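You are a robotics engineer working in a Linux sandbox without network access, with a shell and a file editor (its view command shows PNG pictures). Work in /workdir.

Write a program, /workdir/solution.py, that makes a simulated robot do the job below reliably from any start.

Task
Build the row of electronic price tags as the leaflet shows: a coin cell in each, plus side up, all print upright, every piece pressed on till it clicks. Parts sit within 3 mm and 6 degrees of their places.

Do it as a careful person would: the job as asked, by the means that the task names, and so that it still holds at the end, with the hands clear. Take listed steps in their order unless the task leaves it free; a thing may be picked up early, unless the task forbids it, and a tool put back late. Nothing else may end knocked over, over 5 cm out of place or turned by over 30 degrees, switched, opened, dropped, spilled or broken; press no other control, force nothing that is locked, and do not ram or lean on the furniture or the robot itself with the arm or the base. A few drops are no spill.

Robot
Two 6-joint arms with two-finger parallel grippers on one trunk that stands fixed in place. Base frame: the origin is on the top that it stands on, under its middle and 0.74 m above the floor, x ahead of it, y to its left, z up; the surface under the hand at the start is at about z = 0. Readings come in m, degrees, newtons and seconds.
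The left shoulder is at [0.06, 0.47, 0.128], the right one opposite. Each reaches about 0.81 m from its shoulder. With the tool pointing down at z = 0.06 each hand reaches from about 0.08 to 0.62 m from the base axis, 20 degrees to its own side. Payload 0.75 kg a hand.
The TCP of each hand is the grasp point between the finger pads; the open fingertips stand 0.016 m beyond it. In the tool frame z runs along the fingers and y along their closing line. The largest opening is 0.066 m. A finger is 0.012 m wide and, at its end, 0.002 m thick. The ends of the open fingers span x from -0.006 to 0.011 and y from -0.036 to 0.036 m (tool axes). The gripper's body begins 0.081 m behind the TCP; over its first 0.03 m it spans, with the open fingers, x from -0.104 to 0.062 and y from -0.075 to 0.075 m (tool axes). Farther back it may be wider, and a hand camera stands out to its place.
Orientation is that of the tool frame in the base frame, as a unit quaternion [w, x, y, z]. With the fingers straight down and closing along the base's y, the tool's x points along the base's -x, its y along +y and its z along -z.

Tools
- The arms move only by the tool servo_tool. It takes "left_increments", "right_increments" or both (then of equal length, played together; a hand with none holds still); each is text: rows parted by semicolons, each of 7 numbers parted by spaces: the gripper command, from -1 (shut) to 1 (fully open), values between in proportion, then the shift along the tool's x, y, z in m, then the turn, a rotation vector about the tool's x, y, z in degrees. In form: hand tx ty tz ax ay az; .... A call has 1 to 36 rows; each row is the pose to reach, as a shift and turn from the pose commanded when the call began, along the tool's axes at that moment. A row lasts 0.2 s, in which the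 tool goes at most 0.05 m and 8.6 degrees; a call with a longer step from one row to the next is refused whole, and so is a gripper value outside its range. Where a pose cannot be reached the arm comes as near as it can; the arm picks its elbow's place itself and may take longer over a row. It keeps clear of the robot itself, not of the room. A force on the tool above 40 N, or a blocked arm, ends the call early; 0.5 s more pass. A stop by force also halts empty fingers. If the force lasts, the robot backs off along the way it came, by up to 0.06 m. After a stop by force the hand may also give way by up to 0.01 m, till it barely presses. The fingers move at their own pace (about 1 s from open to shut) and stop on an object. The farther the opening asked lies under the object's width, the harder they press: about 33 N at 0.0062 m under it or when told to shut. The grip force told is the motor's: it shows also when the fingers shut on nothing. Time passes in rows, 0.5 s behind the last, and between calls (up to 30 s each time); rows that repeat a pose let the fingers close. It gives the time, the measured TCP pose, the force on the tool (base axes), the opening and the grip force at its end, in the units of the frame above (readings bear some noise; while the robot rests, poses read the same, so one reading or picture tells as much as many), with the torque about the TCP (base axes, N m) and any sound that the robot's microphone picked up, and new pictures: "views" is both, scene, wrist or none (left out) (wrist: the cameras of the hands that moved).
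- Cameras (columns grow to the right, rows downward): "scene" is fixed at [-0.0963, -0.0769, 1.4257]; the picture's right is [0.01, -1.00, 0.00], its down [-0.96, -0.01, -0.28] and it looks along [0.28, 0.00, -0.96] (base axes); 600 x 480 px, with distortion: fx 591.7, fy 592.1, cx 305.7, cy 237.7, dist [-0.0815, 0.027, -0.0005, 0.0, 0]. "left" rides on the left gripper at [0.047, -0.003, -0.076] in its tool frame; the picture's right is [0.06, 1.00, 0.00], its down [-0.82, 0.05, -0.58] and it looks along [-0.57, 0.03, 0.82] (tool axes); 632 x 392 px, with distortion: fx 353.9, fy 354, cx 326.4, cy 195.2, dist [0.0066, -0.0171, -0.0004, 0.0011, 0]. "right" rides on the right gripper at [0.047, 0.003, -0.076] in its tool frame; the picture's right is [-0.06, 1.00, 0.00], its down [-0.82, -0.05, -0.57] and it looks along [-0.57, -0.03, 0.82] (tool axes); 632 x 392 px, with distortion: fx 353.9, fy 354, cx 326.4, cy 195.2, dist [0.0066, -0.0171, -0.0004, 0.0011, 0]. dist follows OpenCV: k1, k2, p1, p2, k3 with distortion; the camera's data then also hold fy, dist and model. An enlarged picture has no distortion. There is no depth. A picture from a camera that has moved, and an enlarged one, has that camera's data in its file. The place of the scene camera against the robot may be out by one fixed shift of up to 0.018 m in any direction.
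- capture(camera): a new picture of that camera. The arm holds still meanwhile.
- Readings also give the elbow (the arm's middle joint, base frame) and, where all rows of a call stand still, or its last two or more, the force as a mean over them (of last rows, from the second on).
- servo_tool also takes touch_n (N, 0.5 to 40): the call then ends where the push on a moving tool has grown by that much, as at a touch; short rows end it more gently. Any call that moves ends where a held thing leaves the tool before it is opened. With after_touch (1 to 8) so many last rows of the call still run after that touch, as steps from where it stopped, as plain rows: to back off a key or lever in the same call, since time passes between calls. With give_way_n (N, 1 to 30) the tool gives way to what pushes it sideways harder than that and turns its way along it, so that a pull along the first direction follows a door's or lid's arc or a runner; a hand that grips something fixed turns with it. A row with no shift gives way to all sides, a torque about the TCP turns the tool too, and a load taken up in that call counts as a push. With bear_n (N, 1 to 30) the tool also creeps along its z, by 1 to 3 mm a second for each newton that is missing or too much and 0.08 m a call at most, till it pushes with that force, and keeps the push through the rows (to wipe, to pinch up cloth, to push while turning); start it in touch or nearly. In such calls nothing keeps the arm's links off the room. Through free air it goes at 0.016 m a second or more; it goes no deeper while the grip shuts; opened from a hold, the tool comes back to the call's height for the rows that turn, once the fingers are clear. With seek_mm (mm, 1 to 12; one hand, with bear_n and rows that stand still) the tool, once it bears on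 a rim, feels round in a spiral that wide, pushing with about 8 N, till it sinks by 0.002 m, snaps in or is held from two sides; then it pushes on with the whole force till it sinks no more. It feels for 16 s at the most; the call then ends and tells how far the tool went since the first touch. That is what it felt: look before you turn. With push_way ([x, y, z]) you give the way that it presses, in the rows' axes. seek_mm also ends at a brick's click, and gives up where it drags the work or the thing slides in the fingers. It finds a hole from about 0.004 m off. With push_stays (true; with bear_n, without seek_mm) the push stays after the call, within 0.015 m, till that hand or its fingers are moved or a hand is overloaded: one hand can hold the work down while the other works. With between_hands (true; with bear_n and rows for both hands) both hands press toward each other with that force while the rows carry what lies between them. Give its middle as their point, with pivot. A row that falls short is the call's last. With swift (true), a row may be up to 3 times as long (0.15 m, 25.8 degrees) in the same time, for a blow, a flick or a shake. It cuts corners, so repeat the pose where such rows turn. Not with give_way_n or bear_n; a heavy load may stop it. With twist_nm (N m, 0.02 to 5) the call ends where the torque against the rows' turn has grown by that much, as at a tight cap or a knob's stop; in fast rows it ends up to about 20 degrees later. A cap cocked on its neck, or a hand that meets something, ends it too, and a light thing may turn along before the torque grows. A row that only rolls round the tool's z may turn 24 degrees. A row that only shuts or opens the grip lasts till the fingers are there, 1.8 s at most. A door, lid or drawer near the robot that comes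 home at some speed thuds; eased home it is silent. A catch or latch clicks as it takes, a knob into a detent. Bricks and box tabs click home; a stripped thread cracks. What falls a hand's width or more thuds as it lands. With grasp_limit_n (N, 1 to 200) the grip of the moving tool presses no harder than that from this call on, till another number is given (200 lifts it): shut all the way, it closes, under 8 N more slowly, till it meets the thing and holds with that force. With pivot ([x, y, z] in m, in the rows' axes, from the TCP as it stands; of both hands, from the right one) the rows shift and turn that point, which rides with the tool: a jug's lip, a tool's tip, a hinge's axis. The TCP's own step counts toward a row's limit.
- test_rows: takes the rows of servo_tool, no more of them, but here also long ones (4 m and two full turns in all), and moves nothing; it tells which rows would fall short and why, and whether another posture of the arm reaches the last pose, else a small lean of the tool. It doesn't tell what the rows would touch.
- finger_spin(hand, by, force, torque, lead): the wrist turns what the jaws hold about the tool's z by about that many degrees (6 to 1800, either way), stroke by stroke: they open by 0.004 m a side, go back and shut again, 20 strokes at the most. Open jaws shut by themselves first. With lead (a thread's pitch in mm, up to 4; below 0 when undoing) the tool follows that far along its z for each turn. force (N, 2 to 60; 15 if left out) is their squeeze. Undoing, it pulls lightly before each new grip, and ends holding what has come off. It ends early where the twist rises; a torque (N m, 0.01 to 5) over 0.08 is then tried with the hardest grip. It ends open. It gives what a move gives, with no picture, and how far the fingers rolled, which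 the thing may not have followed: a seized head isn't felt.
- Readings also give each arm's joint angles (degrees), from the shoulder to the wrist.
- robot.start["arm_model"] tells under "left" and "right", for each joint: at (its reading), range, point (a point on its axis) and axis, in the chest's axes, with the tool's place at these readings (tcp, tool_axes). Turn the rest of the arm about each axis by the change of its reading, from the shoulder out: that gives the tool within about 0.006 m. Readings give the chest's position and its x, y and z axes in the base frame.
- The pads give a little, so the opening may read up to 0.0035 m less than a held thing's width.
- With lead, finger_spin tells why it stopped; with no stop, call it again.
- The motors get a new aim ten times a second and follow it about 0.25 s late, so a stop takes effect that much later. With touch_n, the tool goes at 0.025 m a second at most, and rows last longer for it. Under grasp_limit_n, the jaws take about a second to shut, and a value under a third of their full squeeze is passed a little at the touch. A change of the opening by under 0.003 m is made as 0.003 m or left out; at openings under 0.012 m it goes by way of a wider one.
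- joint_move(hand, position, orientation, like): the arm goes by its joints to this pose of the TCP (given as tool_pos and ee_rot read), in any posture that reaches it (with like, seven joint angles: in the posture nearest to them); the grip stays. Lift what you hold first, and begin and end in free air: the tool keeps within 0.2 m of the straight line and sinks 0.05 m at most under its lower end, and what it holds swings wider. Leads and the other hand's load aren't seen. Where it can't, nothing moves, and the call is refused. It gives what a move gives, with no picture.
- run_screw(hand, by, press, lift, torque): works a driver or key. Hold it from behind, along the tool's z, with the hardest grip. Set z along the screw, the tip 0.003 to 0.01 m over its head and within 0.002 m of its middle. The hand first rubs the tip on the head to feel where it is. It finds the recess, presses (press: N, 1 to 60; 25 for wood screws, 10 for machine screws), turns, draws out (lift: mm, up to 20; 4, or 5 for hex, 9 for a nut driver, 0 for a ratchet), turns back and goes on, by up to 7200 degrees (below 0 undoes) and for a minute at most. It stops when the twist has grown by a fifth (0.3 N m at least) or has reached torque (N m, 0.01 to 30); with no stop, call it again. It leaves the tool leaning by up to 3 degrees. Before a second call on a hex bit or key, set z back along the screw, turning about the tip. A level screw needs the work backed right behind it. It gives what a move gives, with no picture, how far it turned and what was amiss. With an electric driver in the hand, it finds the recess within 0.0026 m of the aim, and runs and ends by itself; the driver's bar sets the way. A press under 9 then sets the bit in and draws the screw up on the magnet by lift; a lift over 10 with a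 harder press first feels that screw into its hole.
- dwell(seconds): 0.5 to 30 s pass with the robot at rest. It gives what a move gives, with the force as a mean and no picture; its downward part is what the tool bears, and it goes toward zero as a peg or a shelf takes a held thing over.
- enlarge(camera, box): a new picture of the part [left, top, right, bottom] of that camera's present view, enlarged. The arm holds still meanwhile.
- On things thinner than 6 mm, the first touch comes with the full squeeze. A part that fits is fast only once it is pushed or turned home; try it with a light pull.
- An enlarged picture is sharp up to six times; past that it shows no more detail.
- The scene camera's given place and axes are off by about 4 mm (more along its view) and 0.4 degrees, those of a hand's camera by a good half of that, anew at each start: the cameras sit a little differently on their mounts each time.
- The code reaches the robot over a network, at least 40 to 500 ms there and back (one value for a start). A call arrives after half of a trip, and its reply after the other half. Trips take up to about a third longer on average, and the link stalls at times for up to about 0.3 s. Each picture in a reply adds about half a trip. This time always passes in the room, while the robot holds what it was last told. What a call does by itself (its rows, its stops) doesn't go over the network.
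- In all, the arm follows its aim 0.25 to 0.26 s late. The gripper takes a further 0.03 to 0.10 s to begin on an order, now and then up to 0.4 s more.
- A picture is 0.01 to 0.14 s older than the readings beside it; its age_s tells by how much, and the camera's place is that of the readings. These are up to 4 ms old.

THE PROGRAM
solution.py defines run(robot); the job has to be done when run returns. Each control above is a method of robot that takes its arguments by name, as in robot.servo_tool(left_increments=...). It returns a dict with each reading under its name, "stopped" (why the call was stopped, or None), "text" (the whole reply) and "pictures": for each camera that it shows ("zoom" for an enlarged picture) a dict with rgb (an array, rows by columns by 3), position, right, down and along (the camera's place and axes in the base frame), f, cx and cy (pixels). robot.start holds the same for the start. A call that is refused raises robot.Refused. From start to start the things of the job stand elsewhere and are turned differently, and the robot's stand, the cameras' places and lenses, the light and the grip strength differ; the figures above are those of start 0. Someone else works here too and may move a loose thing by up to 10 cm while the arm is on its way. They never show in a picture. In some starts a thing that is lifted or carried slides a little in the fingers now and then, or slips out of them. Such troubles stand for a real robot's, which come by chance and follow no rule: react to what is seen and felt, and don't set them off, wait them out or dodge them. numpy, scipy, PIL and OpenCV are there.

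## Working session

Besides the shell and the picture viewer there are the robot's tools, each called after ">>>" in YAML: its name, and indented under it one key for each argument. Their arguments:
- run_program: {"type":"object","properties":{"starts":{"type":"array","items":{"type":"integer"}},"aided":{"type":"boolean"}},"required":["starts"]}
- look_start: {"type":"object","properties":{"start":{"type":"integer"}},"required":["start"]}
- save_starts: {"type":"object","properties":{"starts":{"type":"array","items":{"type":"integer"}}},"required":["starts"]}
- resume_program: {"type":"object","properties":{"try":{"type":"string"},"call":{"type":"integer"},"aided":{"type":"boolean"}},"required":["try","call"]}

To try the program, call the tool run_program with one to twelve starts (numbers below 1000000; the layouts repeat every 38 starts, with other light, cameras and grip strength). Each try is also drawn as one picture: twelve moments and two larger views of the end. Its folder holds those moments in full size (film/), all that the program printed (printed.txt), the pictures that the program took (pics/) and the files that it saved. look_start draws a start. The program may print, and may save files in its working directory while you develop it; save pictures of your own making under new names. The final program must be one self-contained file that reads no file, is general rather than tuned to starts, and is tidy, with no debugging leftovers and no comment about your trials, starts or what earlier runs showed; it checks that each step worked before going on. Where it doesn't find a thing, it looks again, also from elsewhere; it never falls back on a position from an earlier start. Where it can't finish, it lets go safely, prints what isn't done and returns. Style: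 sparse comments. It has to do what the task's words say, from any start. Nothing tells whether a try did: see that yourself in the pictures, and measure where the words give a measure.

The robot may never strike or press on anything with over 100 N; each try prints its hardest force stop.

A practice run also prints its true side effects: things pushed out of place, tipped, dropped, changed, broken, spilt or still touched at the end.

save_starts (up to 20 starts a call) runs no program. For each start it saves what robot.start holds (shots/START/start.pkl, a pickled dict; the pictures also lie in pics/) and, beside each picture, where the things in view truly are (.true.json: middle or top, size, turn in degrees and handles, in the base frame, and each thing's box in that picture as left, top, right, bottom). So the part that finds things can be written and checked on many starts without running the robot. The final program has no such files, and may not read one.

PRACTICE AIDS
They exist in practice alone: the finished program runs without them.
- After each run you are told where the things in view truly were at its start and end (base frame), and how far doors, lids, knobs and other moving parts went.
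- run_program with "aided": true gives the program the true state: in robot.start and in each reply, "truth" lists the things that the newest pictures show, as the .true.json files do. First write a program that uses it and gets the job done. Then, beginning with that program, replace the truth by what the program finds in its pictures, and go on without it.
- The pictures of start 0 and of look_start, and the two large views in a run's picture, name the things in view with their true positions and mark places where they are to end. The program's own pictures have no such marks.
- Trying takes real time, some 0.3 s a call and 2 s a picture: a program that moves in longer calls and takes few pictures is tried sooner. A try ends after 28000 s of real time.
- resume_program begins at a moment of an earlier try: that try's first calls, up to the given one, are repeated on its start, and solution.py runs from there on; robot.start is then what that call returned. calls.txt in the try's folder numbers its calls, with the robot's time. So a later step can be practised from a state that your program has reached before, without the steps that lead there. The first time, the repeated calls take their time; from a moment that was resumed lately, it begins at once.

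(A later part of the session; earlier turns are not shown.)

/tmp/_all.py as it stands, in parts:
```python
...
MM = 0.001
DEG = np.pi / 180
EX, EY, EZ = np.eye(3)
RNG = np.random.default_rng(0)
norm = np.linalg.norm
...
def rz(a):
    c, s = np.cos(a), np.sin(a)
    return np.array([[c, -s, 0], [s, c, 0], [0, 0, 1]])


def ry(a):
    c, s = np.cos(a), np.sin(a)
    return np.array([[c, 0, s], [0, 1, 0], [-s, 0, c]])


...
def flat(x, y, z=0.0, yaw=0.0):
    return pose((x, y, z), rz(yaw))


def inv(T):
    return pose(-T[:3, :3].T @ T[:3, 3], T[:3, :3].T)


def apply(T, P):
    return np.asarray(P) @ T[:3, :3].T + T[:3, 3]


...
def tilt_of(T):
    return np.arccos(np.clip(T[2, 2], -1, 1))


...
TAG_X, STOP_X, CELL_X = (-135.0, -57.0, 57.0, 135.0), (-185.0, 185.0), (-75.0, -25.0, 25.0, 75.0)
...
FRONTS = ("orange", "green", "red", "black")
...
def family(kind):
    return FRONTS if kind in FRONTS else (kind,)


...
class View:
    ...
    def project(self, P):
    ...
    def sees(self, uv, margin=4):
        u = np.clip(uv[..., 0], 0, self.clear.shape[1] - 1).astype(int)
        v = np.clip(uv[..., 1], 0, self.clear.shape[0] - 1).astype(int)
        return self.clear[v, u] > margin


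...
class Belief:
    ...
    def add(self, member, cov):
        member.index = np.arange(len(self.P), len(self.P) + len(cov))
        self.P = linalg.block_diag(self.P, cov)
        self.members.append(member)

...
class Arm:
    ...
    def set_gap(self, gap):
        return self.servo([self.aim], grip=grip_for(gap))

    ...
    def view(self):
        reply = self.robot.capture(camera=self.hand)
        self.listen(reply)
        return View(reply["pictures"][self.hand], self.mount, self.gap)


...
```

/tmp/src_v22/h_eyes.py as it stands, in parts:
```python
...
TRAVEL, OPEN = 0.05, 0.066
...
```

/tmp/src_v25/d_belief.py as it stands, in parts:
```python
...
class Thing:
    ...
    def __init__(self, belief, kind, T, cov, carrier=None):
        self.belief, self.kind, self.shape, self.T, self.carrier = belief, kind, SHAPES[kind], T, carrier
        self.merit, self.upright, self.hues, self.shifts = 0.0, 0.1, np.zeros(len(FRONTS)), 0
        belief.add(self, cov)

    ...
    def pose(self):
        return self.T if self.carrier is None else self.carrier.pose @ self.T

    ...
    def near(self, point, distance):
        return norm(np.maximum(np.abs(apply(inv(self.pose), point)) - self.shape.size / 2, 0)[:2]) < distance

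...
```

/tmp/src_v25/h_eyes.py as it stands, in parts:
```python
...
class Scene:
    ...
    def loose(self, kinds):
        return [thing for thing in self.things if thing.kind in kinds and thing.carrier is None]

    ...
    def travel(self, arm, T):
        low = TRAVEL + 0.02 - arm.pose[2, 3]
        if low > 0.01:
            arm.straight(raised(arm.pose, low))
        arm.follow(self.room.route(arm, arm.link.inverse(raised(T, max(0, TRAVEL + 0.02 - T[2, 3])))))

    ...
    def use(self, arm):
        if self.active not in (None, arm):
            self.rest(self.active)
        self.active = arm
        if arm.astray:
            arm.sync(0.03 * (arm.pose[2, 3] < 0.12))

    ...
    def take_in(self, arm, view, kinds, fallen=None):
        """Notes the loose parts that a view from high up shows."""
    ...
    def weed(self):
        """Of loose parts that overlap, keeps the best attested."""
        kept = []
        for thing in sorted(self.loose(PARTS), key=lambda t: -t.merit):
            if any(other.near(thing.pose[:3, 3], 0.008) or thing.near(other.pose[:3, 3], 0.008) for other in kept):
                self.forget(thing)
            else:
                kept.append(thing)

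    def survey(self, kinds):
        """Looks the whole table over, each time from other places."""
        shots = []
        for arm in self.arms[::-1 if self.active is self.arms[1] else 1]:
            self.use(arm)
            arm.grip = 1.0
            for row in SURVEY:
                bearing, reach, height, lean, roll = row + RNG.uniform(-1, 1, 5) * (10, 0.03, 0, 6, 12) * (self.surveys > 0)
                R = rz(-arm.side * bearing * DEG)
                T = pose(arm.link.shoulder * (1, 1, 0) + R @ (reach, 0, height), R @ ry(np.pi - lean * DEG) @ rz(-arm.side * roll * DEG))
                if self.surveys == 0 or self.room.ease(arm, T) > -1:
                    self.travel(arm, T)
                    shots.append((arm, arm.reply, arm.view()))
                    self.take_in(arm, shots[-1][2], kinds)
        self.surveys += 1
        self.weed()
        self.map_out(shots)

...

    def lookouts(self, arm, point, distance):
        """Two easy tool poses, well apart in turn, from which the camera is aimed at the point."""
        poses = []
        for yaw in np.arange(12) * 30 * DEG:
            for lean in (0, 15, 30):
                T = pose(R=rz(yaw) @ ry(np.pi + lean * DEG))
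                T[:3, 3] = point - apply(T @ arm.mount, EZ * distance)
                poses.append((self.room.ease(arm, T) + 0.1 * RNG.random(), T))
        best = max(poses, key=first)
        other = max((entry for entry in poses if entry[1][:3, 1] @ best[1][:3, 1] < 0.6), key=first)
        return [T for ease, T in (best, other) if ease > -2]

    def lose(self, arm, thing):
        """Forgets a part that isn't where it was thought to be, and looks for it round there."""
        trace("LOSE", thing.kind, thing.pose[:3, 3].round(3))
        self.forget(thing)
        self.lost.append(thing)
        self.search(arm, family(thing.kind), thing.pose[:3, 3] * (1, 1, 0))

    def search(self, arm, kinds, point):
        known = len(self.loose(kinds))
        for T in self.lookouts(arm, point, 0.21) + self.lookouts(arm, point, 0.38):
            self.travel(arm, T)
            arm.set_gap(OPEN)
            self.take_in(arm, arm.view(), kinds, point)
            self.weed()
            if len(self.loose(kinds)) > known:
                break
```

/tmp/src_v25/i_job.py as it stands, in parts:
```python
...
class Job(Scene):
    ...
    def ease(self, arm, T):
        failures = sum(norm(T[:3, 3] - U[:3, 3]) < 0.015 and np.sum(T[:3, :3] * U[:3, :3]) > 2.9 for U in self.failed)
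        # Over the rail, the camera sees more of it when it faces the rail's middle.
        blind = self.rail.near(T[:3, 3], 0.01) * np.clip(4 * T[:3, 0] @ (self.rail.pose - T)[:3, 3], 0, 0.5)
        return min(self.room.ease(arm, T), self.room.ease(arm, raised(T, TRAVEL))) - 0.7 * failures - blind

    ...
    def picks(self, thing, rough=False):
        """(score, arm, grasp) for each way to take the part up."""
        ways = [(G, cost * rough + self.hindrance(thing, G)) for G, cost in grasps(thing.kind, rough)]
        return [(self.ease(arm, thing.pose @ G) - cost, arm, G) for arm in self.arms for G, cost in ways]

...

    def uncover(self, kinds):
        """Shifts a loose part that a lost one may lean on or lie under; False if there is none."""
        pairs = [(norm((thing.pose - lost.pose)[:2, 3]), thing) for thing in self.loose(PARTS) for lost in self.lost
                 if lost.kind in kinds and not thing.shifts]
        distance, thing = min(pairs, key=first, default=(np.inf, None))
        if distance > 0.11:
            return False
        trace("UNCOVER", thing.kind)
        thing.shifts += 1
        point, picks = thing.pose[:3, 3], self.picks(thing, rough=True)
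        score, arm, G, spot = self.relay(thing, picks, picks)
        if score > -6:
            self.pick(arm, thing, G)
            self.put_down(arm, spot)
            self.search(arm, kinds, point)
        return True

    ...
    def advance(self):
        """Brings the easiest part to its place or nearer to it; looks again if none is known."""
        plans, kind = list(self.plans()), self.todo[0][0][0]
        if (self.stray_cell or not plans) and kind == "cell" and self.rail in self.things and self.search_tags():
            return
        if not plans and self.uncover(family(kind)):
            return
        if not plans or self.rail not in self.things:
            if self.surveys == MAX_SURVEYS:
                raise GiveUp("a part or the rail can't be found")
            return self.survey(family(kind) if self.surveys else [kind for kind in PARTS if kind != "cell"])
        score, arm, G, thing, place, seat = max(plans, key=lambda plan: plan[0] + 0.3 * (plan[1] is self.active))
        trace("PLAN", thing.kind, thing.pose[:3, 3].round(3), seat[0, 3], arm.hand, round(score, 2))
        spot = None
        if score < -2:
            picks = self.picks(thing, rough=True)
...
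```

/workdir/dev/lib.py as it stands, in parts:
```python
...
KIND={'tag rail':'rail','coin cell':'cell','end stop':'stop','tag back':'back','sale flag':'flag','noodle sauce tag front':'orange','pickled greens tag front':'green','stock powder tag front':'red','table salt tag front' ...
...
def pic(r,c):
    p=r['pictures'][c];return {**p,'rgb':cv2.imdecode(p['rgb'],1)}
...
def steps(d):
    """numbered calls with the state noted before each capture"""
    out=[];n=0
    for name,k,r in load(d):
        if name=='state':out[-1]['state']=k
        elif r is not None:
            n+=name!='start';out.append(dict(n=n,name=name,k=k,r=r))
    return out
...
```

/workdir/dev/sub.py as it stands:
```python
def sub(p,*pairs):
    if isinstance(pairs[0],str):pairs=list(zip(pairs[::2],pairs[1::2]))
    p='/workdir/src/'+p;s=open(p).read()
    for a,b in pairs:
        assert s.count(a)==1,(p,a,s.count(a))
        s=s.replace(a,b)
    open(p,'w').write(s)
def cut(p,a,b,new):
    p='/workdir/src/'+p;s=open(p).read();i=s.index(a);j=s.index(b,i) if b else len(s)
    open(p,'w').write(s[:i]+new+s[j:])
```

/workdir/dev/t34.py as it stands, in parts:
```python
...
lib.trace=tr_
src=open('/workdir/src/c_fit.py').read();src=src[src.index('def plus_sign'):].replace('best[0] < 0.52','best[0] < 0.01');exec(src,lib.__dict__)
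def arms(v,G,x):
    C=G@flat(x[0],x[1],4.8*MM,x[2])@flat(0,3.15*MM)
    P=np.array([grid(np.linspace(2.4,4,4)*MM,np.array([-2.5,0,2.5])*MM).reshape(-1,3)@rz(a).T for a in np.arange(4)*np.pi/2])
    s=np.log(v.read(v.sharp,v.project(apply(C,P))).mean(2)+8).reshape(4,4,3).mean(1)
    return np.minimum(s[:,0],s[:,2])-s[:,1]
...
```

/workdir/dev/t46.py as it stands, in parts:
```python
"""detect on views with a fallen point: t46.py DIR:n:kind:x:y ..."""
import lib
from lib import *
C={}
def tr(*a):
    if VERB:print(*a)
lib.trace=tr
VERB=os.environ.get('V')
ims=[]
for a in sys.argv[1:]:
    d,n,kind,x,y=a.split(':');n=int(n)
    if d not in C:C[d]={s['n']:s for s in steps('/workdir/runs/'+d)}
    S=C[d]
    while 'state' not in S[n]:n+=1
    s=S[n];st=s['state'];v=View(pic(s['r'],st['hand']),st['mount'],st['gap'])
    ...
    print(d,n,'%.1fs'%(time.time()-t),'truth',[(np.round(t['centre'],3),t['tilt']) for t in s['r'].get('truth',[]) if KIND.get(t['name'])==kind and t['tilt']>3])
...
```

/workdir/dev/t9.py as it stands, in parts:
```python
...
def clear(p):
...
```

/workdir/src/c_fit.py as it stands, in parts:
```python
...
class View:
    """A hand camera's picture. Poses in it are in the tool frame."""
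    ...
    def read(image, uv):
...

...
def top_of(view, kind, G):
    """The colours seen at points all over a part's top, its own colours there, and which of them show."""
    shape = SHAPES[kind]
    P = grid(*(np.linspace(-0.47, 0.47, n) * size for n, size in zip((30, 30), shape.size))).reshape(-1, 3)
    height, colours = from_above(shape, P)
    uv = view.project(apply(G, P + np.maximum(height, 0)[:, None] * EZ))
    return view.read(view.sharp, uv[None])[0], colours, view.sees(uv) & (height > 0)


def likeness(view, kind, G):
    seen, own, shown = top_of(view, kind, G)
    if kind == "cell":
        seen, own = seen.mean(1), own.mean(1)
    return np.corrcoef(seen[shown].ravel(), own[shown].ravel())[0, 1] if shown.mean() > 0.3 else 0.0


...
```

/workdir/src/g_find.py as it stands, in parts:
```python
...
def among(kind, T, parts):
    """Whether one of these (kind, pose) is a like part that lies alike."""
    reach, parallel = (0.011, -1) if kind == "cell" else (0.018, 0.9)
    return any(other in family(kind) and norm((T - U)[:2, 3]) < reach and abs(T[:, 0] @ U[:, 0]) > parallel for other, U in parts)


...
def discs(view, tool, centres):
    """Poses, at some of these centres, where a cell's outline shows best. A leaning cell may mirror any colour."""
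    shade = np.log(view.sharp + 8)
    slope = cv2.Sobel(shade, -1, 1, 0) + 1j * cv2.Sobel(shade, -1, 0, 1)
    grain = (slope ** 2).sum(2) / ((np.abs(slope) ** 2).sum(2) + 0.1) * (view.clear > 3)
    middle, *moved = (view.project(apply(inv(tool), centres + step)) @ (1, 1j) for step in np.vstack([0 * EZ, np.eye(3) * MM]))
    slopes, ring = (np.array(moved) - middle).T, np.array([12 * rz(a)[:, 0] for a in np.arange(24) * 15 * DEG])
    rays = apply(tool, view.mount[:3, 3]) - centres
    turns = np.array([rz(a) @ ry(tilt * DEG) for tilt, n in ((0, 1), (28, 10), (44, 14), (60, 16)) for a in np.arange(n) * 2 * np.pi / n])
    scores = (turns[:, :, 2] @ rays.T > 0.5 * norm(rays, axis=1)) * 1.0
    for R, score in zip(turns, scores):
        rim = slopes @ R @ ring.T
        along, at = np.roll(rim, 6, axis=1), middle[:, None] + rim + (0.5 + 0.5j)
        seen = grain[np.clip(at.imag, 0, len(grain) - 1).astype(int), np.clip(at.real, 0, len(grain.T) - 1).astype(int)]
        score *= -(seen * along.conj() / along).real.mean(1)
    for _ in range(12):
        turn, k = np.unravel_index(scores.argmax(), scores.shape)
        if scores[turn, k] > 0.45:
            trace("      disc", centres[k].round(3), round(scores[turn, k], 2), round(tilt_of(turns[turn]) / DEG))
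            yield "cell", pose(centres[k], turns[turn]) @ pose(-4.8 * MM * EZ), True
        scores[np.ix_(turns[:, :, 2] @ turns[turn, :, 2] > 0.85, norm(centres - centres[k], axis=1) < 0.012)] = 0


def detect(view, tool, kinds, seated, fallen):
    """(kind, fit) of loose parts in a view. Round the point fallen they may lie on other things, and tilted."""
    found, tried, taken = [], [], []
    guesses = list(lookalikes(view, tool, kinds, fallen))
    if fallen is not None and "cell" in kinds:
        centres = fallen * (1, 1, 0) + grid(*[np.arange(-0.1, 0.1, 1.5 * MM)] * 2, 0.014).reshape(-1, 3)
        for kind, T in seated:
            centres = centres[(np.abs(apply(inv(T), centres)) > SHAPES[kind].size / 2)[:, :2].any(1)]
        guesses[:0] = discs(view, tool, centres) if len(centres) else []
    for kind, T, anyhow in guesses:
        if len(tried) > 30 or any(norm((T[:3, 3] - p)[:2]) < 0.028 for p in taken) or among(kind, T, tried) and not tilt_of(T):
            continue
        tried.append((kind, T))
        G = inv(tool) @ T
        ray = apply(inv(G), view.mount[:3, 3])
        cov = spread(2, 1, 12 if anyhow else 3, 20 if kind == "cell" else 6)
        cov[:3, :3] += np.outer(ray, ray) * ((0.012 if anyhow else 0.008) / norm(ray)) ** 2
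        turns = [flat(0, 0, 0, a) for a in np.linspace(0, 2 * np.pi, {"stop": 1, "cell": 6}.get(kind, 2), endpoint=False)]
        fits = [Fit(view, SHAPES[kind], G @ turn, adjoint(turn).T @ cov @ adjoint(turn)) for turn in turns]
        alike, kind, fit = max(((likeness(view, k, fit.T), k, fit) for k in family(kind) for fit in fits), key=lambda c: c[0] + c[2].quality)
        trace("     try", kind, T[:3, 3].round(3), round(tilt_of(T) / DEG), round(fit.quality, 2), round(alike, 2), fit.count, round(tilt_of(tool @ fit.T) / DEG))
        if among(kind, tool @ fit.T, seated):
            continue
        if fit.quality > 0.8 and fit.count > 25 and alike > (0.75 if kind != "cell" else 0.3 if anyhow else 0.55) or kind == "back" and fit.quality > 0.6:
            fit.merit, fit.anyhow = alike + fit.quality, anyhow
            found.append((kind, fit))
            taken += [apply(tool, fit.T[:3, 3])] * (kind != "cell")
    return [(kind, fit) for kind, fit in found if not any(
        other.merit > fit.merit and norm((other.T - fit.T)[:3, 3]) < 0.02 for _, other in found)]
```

View /workdir/dev/m.png

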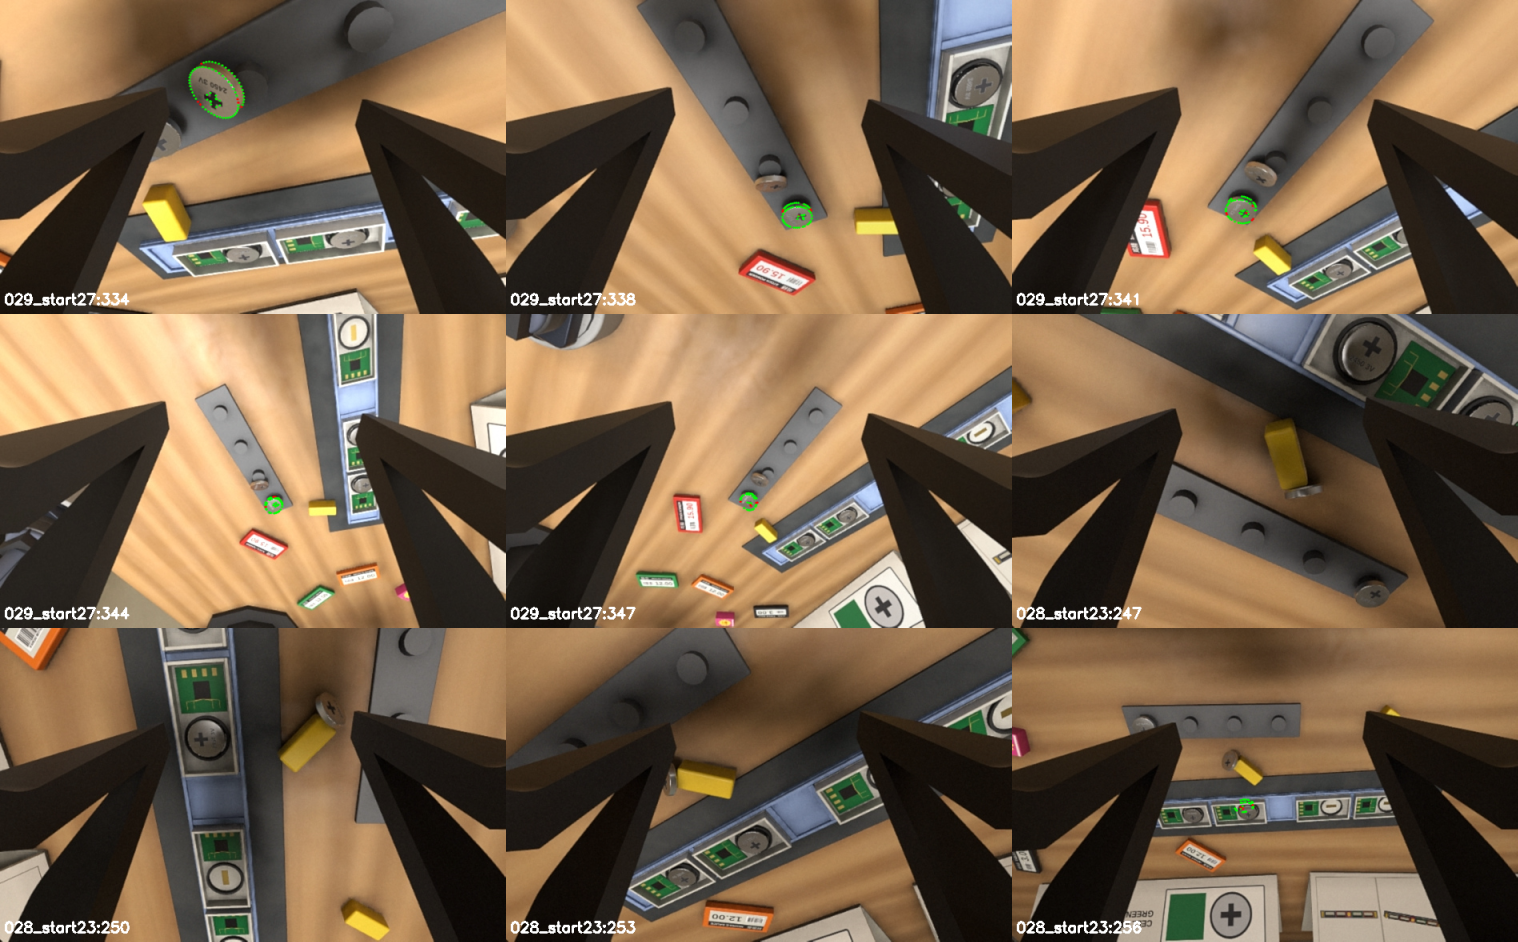

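```bash
cd /workdir/dev; cat > _e.py <<'E'
from sub import *
sub('g_find.py','''        for kind, T in seated:
            centres =''','''        P = apply(inv(tool), centres)
        centres = centres[view.sees(view.project(P)) & (norm(P - view.mount[:3, 3], axis=1) < 0.25)]
        for kind, T in seated:
            centres =''',
'(0.011, -1) if kind == "cell"','(0.015, -1) if kind == "cell"',
'''        if fit.quality > 0.8 and fit.count > 25 and alike > (0.75 if kind != "cell" else 0.3 if anyhow else 0.55) or kind == "back" and fit.quality > 0.6:
            fit.merit, fit.anyhow = alike + fit.quality, anyhow
''','''        fit.merit, fit.anyhow = alike + fit.quality, anyhow
        if kind == "cell":
            good = fit.quality > 0.72 and fit.merit > 1.25 if anyhow else fit.quality > 0.8 and alike > 0.55
        else:
            good = fit.quality > 0.6 if kind == "back" else fit.quality > 0.8 and alike > 0.75
        if good and fit.count > 25:
''')
sub('h_eyes.py','''            if any(other.near(thing.pose[:3, 3], 0.008) or thing.near(other.pose[:3, 3], 0.008) for other in kept):''',
'''            rivals = [other for other in kept if other.kind != "cell" or thing.kind == "cell"]
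            if any(other.near(thing.pose[:3, 3], 0.008) or thing.near(other.pose[:3, 3], 0.008) for other in rivals):''',
'''        shots = []
        for arm in self.arms[::-1''','''        shots, fallen = [], next((thing.pose[:3, 3] for thing in self.lost[::-1] if thing.kind in kinds), None)
        for arm in self.arms[::-1''',
'self.take_in(arm, shots[-1][2], kinds)','self.take_in(arm, shots[-1][2], kinds, fallen)')
cut('h_eyes.py','    def lookouts(','    def lose(','''    def lookouts(self, arm, point):
        """Easy tool poses from which the camera is aimed at the point, each from another side."""
        sides = []
        for distance in (0.17, 0.17, 0.17, 0.26, 0.38, 0.38):
            poses = []
            for yaw, lean in product(np.arange(12) * 30 * DEG, (0, 15, 30)):
                T = pose(R=rz(yaw) @ ry(np.pi + lean * DEG))
                T[:3, 3] = point - apply(T @ arm.mount, EZ * distance)
                likeness_to_last = max((side @ T[:3, 1] for side in sides[-2:]), default=0)
                poses.append((self.room.ease(arm, T) - likeness_to_last + lean / 100 + 0.3 * RNG.random(), T))
            T = max(poses, key=first)[1]
            if self.room.ease(arm, T) > -2:
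                sides.append(T[:3, 1])
                yield T

''')
cut('h_eyes.py','    def search(',None,'''    def search(self, arm, kinds, point):
        known = len(self.loose(kinds))
        for T in [None, *self.lookouts(arm, point)]:
            if T is not None:
                self.travel(arm, T)
                arm.set_gap(OPEN)
            self.take_in(arm, arm.view(), kinds, point)
            self.weed()
            if len(self.loose(kinds)) > known:
                break
''')
sub('i_job.py','''        return [(self.ease(arm, thing.pose @ G) - cost, arm, G) for arm in self.arms for G, cost in ways]''',
'''        misses = max(0, sum(lost.kind == thing.kind and norm((lost.pose - thing.pose)[:2, 3]) < 0.012 for lost in self.lost) - 1)
        return [(self.ease(arm, thing.pose @ G) - cost - 0.8 * misses, arm, G) for arm in self.arms for G, cost in ways]''',
'if lost.kind in kinds and not thing.shifts]','if lost.kind in kinds and thing.kind != "cell" and not thing.shifts]',
'''        if not plans and self.uncover(family(kind)):
            return
''','''        if not plans and (self.search_again(family(kind)) or self.uncover(family(kind))):
            return
''',
'''    def uncover(self, kinds):''','''    def search_again(self, kinds):
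        """Looks once more, with either hand, where such parts were lost; True if one shows."""
        known = len(self.loose(kinds))
        for lost, arm in product(self.lost[::-1], self.arms):
            if lost.kind in kinds and arm not in lost.seekers and norm((lost.pose[:3, 3] - arm.link.shoulder)[:2]) < 0.65:
                lost.seekers.append(arm)
                self.use(arm)
                self.search(arm, kinds, lost.pose[:3, 3] * (1, 1, 0))
                if len(self.loose(kinds)) > known:
                    return True
        return False

    def uncover(self, kinds):''')
sub('d_belief.py','''        self.merit, self.upright, self.hues, self.shifts = 0.0, 0.1, np.zeros(len(FRONTS)), 0
''','''        self.merit, self.upright, self.hues = 0.0, 0.1, np.zeros(len(FRONTS))
        self.shifts, self.seekers = 0, []
''')
E
python3 _e.py; python3 t46.py 029_start27:334:cell:.271:-.076 029_start27:341:cell:.271:-.076 028_start23:250:cell:.366:-.057 028_start23:256:cell:.366:-.057 029_start30:206:cell:.221:-.002 029_start30:209:cell:.221:-.002 029_start30:288:cell:.23:-.053  029_start30:291:cell:.23:-.053 029_start30:308:cell:.219:-.068 029_start30:311:cell:.219:-.068 029_start27:395:cell:.21:0 029_start27:398:cell:.21:0 2>&1 | cut -c1-150
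```

```text
029_start27 334 2.0s truth [(array([ 0.265, -0.088,  0.013]), 29)]
     cell [ 0.267 -0.089  0.009] tilt 30 q 0.93 merit 1.61
029_start27 341 2.5s truth [(array([ 0.265, -0.088,  0.013]), 29)]
     cell [ 0.274 -0.13   0.008] tilt 10 q 0.94 merit 1.58
028_start23 250 2.1s truth [(array([ 0.308, -0.109,  0.011]), 60)]
028_start23 256 1.8s truth [(array([ 0.308, -0.109,  0.011]), 60)]
029_start30 206 2.5s truth [(array([0.229, 0.005, 0.007]), 23)]
     cell [ 0.258 -0.034  0.012] tilt 2 q 0.85 merit 1.30
029_start30 209 2.6s truth [(array([0.229, 0.005, 0.007]), 23)]
     cell [ 0.258 -0.036  0.009] tilt 3 q 1.00 merit 1.78
     cell [0.233 0.004 0.006] tilt 24 q 1.00 merit 1.46
     cell [ 0.263 -0.089  0.008] tilt 27 q 1.00 merit 1.61
029_start30 288 2.1s truth []
     cell [ 0.262 -0.084  0.013] tilt 2 q 0.85 merit 1.55
     cell [ 0.238 -0.046  0.007] tilt 5 q 1.00 merit 1.41
029_start30 291 2.4s truth []
     cell [ 0.238 -0.047  0.003] tilt 6 q 1.00 merit 1.62
     cell [ 0.269 -0.14   0.008] tilt 50 q 0.85 merit 1.49
     cell [ 0.177 -0.02  -0.005] tilt 22 q 0.96 merit 1.63
     cell [0.315 0.044 0.018] tilt 76 q 0.83 merit 1.33
     cell [ 0.263 -0.087  0.007] tilt 7 q 1.00 merit 1.32
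029_start30 308 2.8s truth [(array([ 0.225, -0.058,  0.012]), 90)]
     cell [ 0.265 -0.082  0.006] tilt 15 q 0.94 merit 1.47
     cell [ 0.18  -0.023  0.004] tilt 5 q 0.93 merit 1.39
029_start30 311 2.4s truth [(array([ 0.225, -0.058,  0.012]), 90)]
     cell [ 0.264 -0.135  0.011] tilt 22 q 0.97 merit 1.45
     cell [ 0.185 -0.024  0.006] tilt 2 q 0.95 merit 1.55
     cell [ 0.257 -0.081  0.004] tilt 13 q 0.98 merit 1.34
029_start27 395 1.8s truth [(array([ 0.265, -0.088,  0.013]), 29), (array([ 0.17 , -0.013,  0.003]), 180)]
029_start27 398 1.7s truth [(array([ 0.265, -0.088,  0.013]), 29), (array([ 0.17 , -0.013,  0.003]), 180)]
```

View /workdir/dev/m.png

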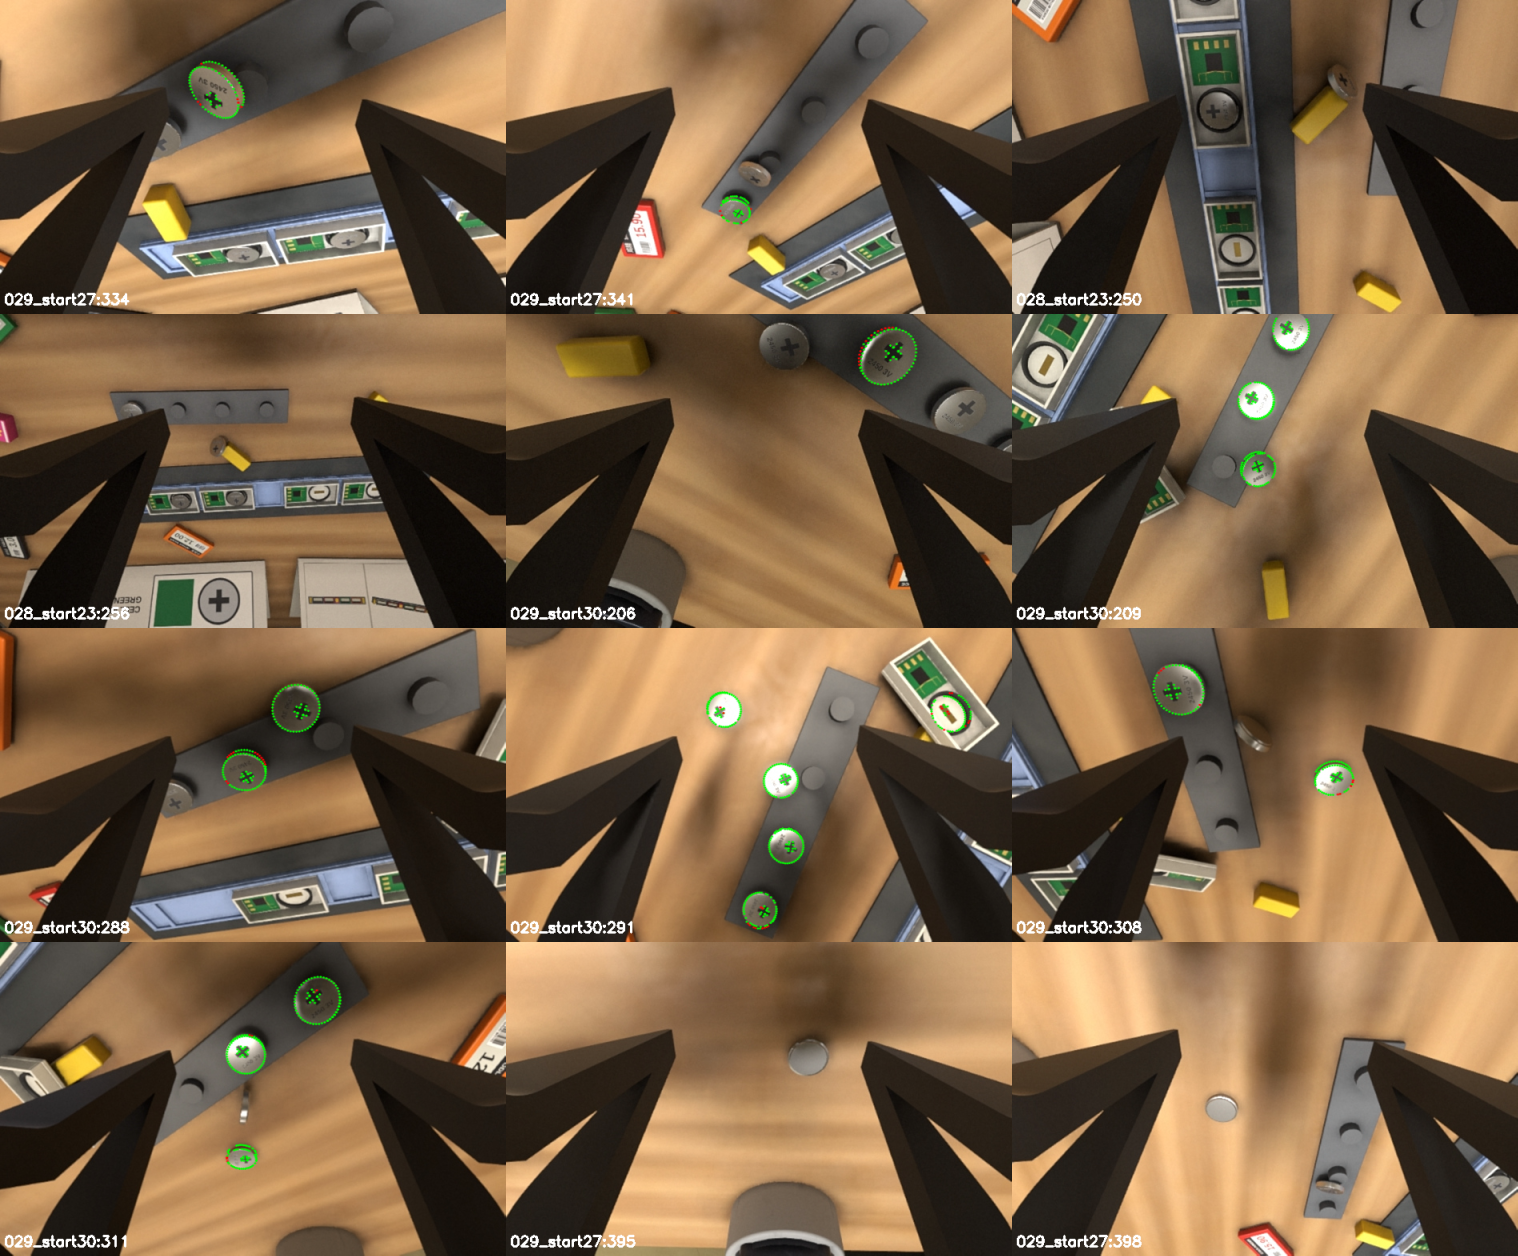

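```bash
cd /workdir/dev; V=1 python3 t46.py 029_start30:206:cell:.221:-.002 028_start23:250:cell:.366:-.057 029_start30:291:cell:.23:-.053 2>&1 | cut -c1-150 | awk '!/try/ || $(NF-3)>0.55'
```

```text
      disc [ 0.259 -0.034  0.014] 0.82 28
      disc [0.232 0.006 0.014] 0.65 28
      disc [ 0.258 -0.033  0.014] 0.61 60
      disc [0.234 0.006 0.014] 0.61 28
      disc [ 0.259 -0.034  0.014] 0.58 28
      disc [0.232 0.006 0.014] 0.57 44
      disc [ 0.256 -0.036  0.014] 0.57 28
      disc [ 0.264 -0.076  0.014] 0.56 0
      disc [ 0.259 -0.031  0.014] 0.54 28
      disc [0.186 0.063 0.014] 0.52 44
      disc [ 0.259 -0.034  0.014] 0.51 60
      disc [ 0.264 -0.078  0.014] 0.51 60
     try cell [ 0.26  -0.037  0.01 ] 28 0.84 0.44 74 22
     try cell [0.23  0.006 0.01 ] 28 0.76 0.32 84 53
     try cell [ 0.259 -0.037  0.012] 60 0.8 0.35 83 50
     try cell [0.236 0.006 0.01 ] 28 0.91 0.35 82 23
     try cell [ 0.257 -0.036  0.01 ] 28 0.85 0.45 84 3
     try cell [0.23  0.003 0.011] 44 0.83 0.32 86 53
     try cell [ 0.258 -0.036  0.01 ] 28 0.85 0.45 84 2
     try cell [ 0.264 -0.076  0.009] 0 0.61 -0.21 67 24
     try cell [ 0.26  -0.029  0.01 ] 28 0.82 0.28 83 2
     try cell [ 0.257 -0.038  0.012] 60 0.88 0.41 84 50
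     try cell [ 0.264 -0.082  0.012] 60 0.62 0.13 74 81
029_start30 206 2.5s truth [(array([0.229, 0.005, 0.007]), 23)]
     cell [0.233 0.005 0.005] tilt 23 q 0.91 merit 1.26
     cell [ 0.258 -0.034  0.012] tilt 3 q 0.85 merit 1.30
      disc [ 0.318 -0.107  0.014] 0.54 60
      disc [ 0.318 -0.109  0.014] 0.54 44
      disc [ 0.41  -0.049  0.014] 0.53 60
      disc [ 0.41  -0.047  0.014] 0.51 44
      disc [ 0.34  -0.08   0.014] 0.49 44
     try cell [ 0.315 -0.109  0.012] 60 0.75 0.33 61 70
     try cell [ 0.321 -0.106  0.011] 44 0.75 0.44 68 49
     try cell [ 0.414 -0.047  0.012] 60 0.72 -0.07 67 71
     try cell [ 0.407 -0.046  0.011] 44 0.75 0.19 65 45
     try cell [0.398 0.022 0.006] 0 0.91 0.29 64 2
     try cell [ 0.394 -0.103  0.006] 0 0.65 0.08 79 4
028_start23 250 1.9s truth [(array([ 0.308, -0.109,  0.011]), 60)]
      disc [ 0.238 -0.046  0.014] 0.97 0
      disc [ 0.267 -0.135  0.014] 0.95 44
      disc [ 0.262 -0.085  0.014] 0.91 28
      disc [ 0.183 -0.021  0.014] 0.9 44
      disc [ 0.183 -0.021  0.014] 0.85 0
      disc [ 0.267 -0.135  0.014] 0.77 0
      disc [ 0.237 -0.046  0.014] 0.76 44
      disc [ 0.183 -0.021  0.014] 0.73 44
      disc [ 0.27  -0.135  0.014] 0.71 60
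      disc [0.315 0.044 0.014] 0.7 28
      disc [0.318 0.044 0.014] 0.68 60
      disc [ 0.261 -0.082  0.014] 0.67 28
     try cell [ 0.238 -0.046  0.009] 0 1.0 0.62 63 6
     try cell [ 0.267 -0.138  0.011] 44 0.84 0.63 58 39
     try cell [ 0.263 -0.088  0.01 ] 28 1.0 0.32 74 21
     try cell [ 0.179 -0.02   0.011] 44 0.94 0.66 72 27
     try cell [ 0.24  -0.048  0.011] 44 0.97 0.59 74 14
     try cell [ 0.179 -0.022  0.011] 44 0.92 0.62 74 28
     try cell [ 0.273 -0.137  0.012] 60 0.88 0.63 65 47
     try cell [0.315 0.041 0.01 ] 28 0.62 0.5 64 21
     try cell [0.32  0.046 0.012] 60 0.79 0.5 71 77
     try cell [ 0.26 -0.08  0.01] 28 0.93 0.3 70 8
029_start30 291 2.3s truth []
     cell [ 0.238 -0.047  0.003] tilt 6 q 1.00 merit 1.62
     cell [ 0.263 -0.087  0.009] tilt 21 q 1.00 merit 1.32
     cell [ 0.177 -0.02  -0.004] tilt 27 q 0.94 merit 1.60
     cell [ 0.27  -0.142  0.005] tilt 47 q 0.88 merit 1.51
     cell [0.315 0.044 0.018] tilt 77 q 0.79 merit 1.29
```

```bash
cd /workdir/dev; cat > _e.py <<'E'
from sub import *
sub('c_fit.py','''    if kind == "cell":
        seen, own = seen.mean(1), own.mean(1)
''','''    if kind == "cell":  # only the plus sign stands out from what the steel mirrors
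        shades = (np.log(colours.mean(1) + 8) * shown for colours in (seen, own))
        seen, own = (shade - blur(shade) / (blur(shown) + 1e-6) for shade in shades)
''','''def likeness(view, kind, G):
''','''def likeness(view, kind, G):
    def blur(values):
        return cv2.GaussianBlur(np.float32(values).reshape(30, 30), (0, 0), 3).ravel()

''','''    return view.read(view.sharp, uv[None])[0], colours, view.sees(uv) & (height > 0)''',
'''    return view.read(view.sharp, uv[None])[0], colours, view.sees(uv) & (height > 0) & (norm(P, axis=1) < (0.0105 if kind == "cell" else 1))''')
sub('g_find.py','fit.merit, fit.anyhow = alike + fit.quality, anyhow','fit.merit, fit.anyhow = alike + fit.quality - 0.2 * tilt_of(tool @ fit.T), anyhow',
'''        score *= -(seen * along.conj() / along).real.mean(1)''','''        score *= -(seen * along.conj() / along).real.mean(1) * (0.7 + 0.3 * R[2, 2])''')
E
python3 _e.py; cat > t47.py <<'E'
"""cell detection on the views after lost cells, against truth"""
import lib,re
from lib import *
rows=[];tries=[]
lib.trace=lambda *a:tries.append(a) if a[0].strip()=='try' else None
for d in sys.argv[1:]:
    lost=[(int(l.split()[0]),np.array([float(x) for x in re.search(r'\[(.*)\]',l)[1].split()])) for l in open('/workdir/runs/%s/log.txt'%d) if 'LOSE cell' in l]
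    if not lost:continue
    S=steps('/workdir/runs/'+d);done=set()
    for n,p in lost:
        for s in [s for s in S if 'state' in s and n<=s['n']<=n+13 and s['n'] not in done]:
            done.add(s['n']);st=s['state'];v=View(pic(s['r'],st['hand']),st['mount'],st['gap'])
            rail=[T for k,T,*_ in st['things'] if k=='rail'][0];seated=[('back',rail@flat(x*MM,0,.004)) for x in TAG_X];seated+=[('cell',T@flat(-.012,0)) for k,T in seated]
            tr=[t for t in s['r'].get('truth',[]) if KIND.get(t['name'])=='cell' and abs(apply(inv(rail),t['centre'])[1])>.02]
            tries.clear();F=detect(v,st['pose'],['cell'],seated,p);eye=apply(st['pose'],st['mount'][:3,3]);hit=set();o=[]
            for k,f in F:
                T=st['pose']@f.T;c=apply(T,EZ*.0025);ray=(c-eye)/norm(c-eye)
                ds=[norm(np.cross(ray,np.array(t['centre'])-eye)) for t in tr];i=int(np.argmin(ds)) if ds and min(ds)<.012 else None;hit.add(i)
                o.append('%s t%.0f q%.2f m%.2f'%('FALSE' if i is None else 'ok(t%d)'%tr[i]['tilt'],tilt_of(T)/DEG,f.quality,f.merit))
            for i,t in enumerate(tr):
                P=apply(inv(st['pose']),np.array(t['centre']))
                if i not in hit and v.sees(v.project(P),20) and norm(t['centre'][:2]-p[:2])<.1 and norm(P-st['mount'][:3,3])<.27:
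                    best=max([(a[4]+a[5],a[4],a[5]) for a in tries if norm(a[2][:2]-t['centre'][:2])<.015],default=None)
                    o.append('MISS(t%d d%.2f %s)'%(t['tilt'],norm(P-st['mount'][:3,3]),best and '%.2f %.2f'%best[1:]))
            print(d[2:],s['n'],'h%.2f'%eye[2],' | '.join(o),flush=True)
E
(python3 t47.py 029_start27 029_start29 028_start23 022_start7 > /tmp/a.txt &  python3 t47.py 029_start30 029_start25 029_start26 029_start28 > /tmp/b.txt; wait) 2>&1 | tail -5; cat /tmp/a.txt /tmp/b.txt | cut -c1-190
```

```text
9_start27 334 h0.12 ok(t29) t30 q0.93 m1.55
9_start27 338 h0.17 ok(t0) t3 q0.91 m1.62 | MISS(t29 d0.21 0.73 0.22)
9_start27 341 h0.17 ok(t0) t5 q0.93 m1.61 | MISS(t29 d0.20 0.73 0.15)
9_start27 344 h0.31 ok(t0) t15 q0.96 m1.31
9_start27 347 h0.31 
9_start27 395 h0.16 MISS(t180 d0.17 0.77 -0.03)
9_start27 398 h0.17 MISS(t180 d0.22 0.87 -0.01)
9_start27 401 h0.17 MISS(t180 d0.19 0.80 0.00)
9_start27 404 h0.31 
9_start27 407 h0.31 
9_start29 254 h0.16 ok(t0) t3 q0.86 m1.61 | ok(t0) t2 q0.90 m1.58 | MISS(t27 d0.15 0.51 0.03)
9_start29 257 h0.20 ok(t0) t6 q0.87 m1.56 | ok(t0) t20 q1.00 m1.61 | MISS(t27 d0.19 None)
9_start29 260 h0.21 ok(t0) t10 q1.00 m1.69 | ok(t0) t6 q1.00 m1.72 | MISS(t27 d0.19 None)
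9_start29 263 h0.16 ok(t0) t6 q1.00 m1.66
9_start29 265 h0.14 ok(t0) t4 q0.97 m1.59
9_start29 267 h0.12 ok(t0) t7 q0.96 m1.64
9_start29 274 h0.21 ok(t0) t4 q1.00 m1.64 | ok(t0) t12 q0.94 m1.64 | MISS(t25 d0.19 0.74 0.21)
9_start29 277 h0.17 ok(t0) t5 q1.00 m1.67 | ok(t0) t3 q0.87 m1.41 | MISS(t25 d0.19 0.77 0.08)
9_start29 280 h0.31 
9_start29 282 h0.13 MISS(t25 d0.14 None)
8_start23 247 h0.16 MISS(t60 d0.18 None)
8_start23 250 h0.20 
8_start23 253 h0.17 
8_start23 256 h0.31 
8_start23 258 h0.17 
8_start23 260 h0.14 
8_start23 288 h0.16 
8_start23 291 h0.21 MISS(t59 d0.22 None)
8_start23 294 h0.21 MISS(t59 d0.21 None)
8_start23 298 h0.38 
8_start23 301 h0.36 
2_start7 268 h0.16 ok(t27) t24 q0.93 m1.62 | ok(t0) t16 q0.90 m1.64
2_start7 271 h0.20 ok(t27) t23 q0.84 m1.51 | ok(t0) t28 q0.98 m1.59
2_start7 273 h0.15 ok(t0) t9 q1.00 m1.57 | ok(t27) t26 q0.97 m1.64
2_start7 275 h0.13 ok(t0) t12 q0.99 m1.64 | MISS(t27 d0.14 0.88 0.31)
2_start7 278 h0.10 MISS(t0 d0.09 0.85 0.15)
2_start7 281 h0.11 MISS(t0 d0.11 0.85 0.20)
9_start30 206 h0.15 ok(t23) t23 q0.90 m1.51 | ok(t0) t3 q0.86 m1.59 | MISS(t0 d0.18 0.72 0.02)
9_start30 209 h0.21 ok(t0) t3 q1.00 m1.75 | ok(t23) t22 q1.00 m1.61 | ok(t0) t15 q1.00 m1.67
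9_start30 211 h0.13 ok(t23) t18 q1.00 m1.70 | MISS(t0 d0.17 0.52 0.13)
9_start30 213 h0.10 ok(t23) t28 q0.96 m1.49
9_start30 215 h0.07 ok(t23) t22 q0.95 m1.49 | FALSE t19 q0.78 m1.68
9_start30 218 h0.11 MISS(t22 d0.10 None)
9_start30 288 h0.15 ok(t0) t2 q0.85 m1.60 | ok(t0) t4 q1.00 m1.67
9_start30 291 h0.21 ok(t0) t4 q1.00 m1.67 | ok(t0) t10 q1.00 m1.59 | ok(t0) t7 q1.00 m1.66 | ok(t0) t11 q0.89 m1.61
9_start30 293 h0.15 ok(t0) t5 q0.95 m1.71 | ok(t0) t6 q1.00 m1.69 | MISS(t0 d0.17 0.66 0.34)
9_start30 295 h0.12 ok(t0) t1 q0.93 m1.72 | ok(t0) t2 q0.96 m1.70
9_start30 297 h0.10 ok(t0) t2 q0.95 m1.74
9_start30 300 h0.10 MISS(t0 d0.10 0.90 0.22)
9_start30 308 h0.16 ok(t0) t4 q0.90 m1.63 | ok(t0) t13 q0.97 m1.69 | MISS(t90 d0.16 0.81 0.02)
9_start30 311 h0.17 ok(t0) t3 q0.95 m1.64 | ok(t0) t14 q1.00 m1.73 | ok(t0) t9 q1.00 m1.64 | MISS(t90 d0.20 None)
9_start30 314 h0.20 ok(t0) t9 q1.00 m1.70 | ok(t0) t16 q0.84 m1.43 | MISS(t90 d0.20 None) | MISS(t0 d0.23 0.70 0.52)
9_start30 317 h0.36 ok(t0) t9 q1.00 m1.60 | ok(t0) t3 q0.95 m1.27
9_start30 320 h0.35 ok(t0) t4 q0.89 m1.35 | ok(t0) t6 q0.94 m1.25
9_start25 395 h0.17 
9_start25 398 h0.20 ok(t0) t11 q1.00 m1.74
9_start25 401 h0.21 ok(t0) t37 q0.94 m1.50 | ok(t0) t8 q0.90 m1.57
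9_start25 404 h0.31 ok(t0) t8 q1.00 m1.56 | ok(t0) t2 q0.98 m1.40
9_start25 406 h0.16 ok(t0) t8 q0.87 m1.59 | ok(t0) t0 q0.94 m1.70 | ok(t0) t5 q0.97 m1.47
9_start25 408 h0.13 ok(t0) t5 q0.89 m1.66 | ok(t0) t11 q0.95 m1.51 | MISS(t0 d0.16 0.58 0.24)
9_start25 466 h0.17 
9_start25 469 h0.20 
9_start25 472 h0.20 
9_start25 475 h0.36 ok(t0) t0 q0.88 m1.51
9_start25 478 h0.38 ok(t0) t0 q0.97 m1.68
9_start25 503 h0.17 
9_start25 506 h0.17 
9_start25 508 h0.13 ok(t0) t2 q0.88 m1.62
9_start25 510 h0.10 ok(t0) t1 q0.96 m1.73
9_start25 512 h0.09 ok(t0) t1 q1.00 m1.75
9_start25 515 h0.09 ok(t0) t1 q0.98 m1.58
9_start25 531 h0.17 MISS(t180 d0.21 0.85 0.07)
9_start25 534 h0.20 ok(t23) t28 q0.96 m1.64 | MISS(t180 d0.25 0.72 0.23)
9_start25 536 h0.16 
9_start25 538 h0.12 
9_start25 541 h0.09 
9_start25 544 h0.10 
9_start25 591 h0.19 ok(t0) t4 q1.00 m1.65
9_start25 594 h0.20 ok(t0) t3 q1.00 m1.53
9_start25 596 h0.14 ok(t0) t4 q1.00 m1.57
9_start25 598 h0.11 ok(t0) t14 q0.91 m1.50
9_start25 600 h0.09 ok(t0) t2 q0.94 m1.60
9_start25 603 h0.12 
9_start26 240 h0.17 ok(t0) t3 q0.91 m1.27 | ok(t0) t1 q0.94 m1.52 | ok(t0) t2 q0.94 m1.44
9_start26 243 h0.17 ok(t0) t3 q1.00 m1.62
9_start26 245 h0.15 ok(t0) t12 q0.99 m1.59 | ok(t0) t2 q0.94 m1.74 | ok(t0) t5 q0.99 m1.79
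9_start26 247 h0.12 MISS(t0 d0.12 0.80 0.33)
9_start26 250 h0.09 ok(t0) t2 q0.95 m1.62
9_start26 253 h0.10 ok(t0) t3 q0.94 m1.59 | MISS(t0 d0.11 0.49 0.18)
9_start26 301 h0.18 
9_start26 304 h0.17 ok(t0) t2 q0.98 m1.69 | MISS(t0 d0.22 0.83 0.33)
9_start26 307 h0.21 ok(t0) t1 q0.99 m1.70 | ok(t0) t24 q1.00 m1.72
9_start26 310 h0.16 ok(t0) t4 q0.83 m1.52 | ok(t0) t4 q0.89 m1.52 | ok(t0) t2 q0.99 m1.69
9_start26 312 h0.12 MISS(t0 d0.15 0.70 0.20)
9_start26 364 h0.18 
9_start26 367 h0.20 ok(t0) t4 q1.00 m1.75 | ok(t0) t4 q1.00 m1.65
9_start26 369 h0.15 ok(t0) t1 q1.00 m1.56
9_start26 371 h0.11 ok(t0) t3 q0.90 m1.66
9_start26 373 h0.10 ok(t0) t2 q0.95 m1.70
9_start26 376 h0.13 MISS(t0 d0.11 0.73 0.12)
9_start28 298 h0.17 ok(t8) t15 q0.91 m1.38
9_start28 301 h0.17 MISS(t8 d0.25 0.92 0.12)
9_start28 303 h0.15 ok(t8) t2 q0.97 m1.66
9_start28 305 h0.12 ok(t8) t10 q0.86 m1.42
9_start28 307 h0.10 ok(t8) t8 q0.84 m1.41
9_start28 310 h0.10 ok(t8) t5 q0.90 m1.47
9_start28 357 h0.19 ok(t0) t2 q0.93 m1.68
9_start28 361 h0.21 
9_start28 364 h0.21 ok(t0) t3 q0.95 m1.69
9_start28 367 h0.31 ok(t0) t5 q1.00 m1.64
9_start28 369 h0.13 ok(t0) t1 q0.90 m1.72
```

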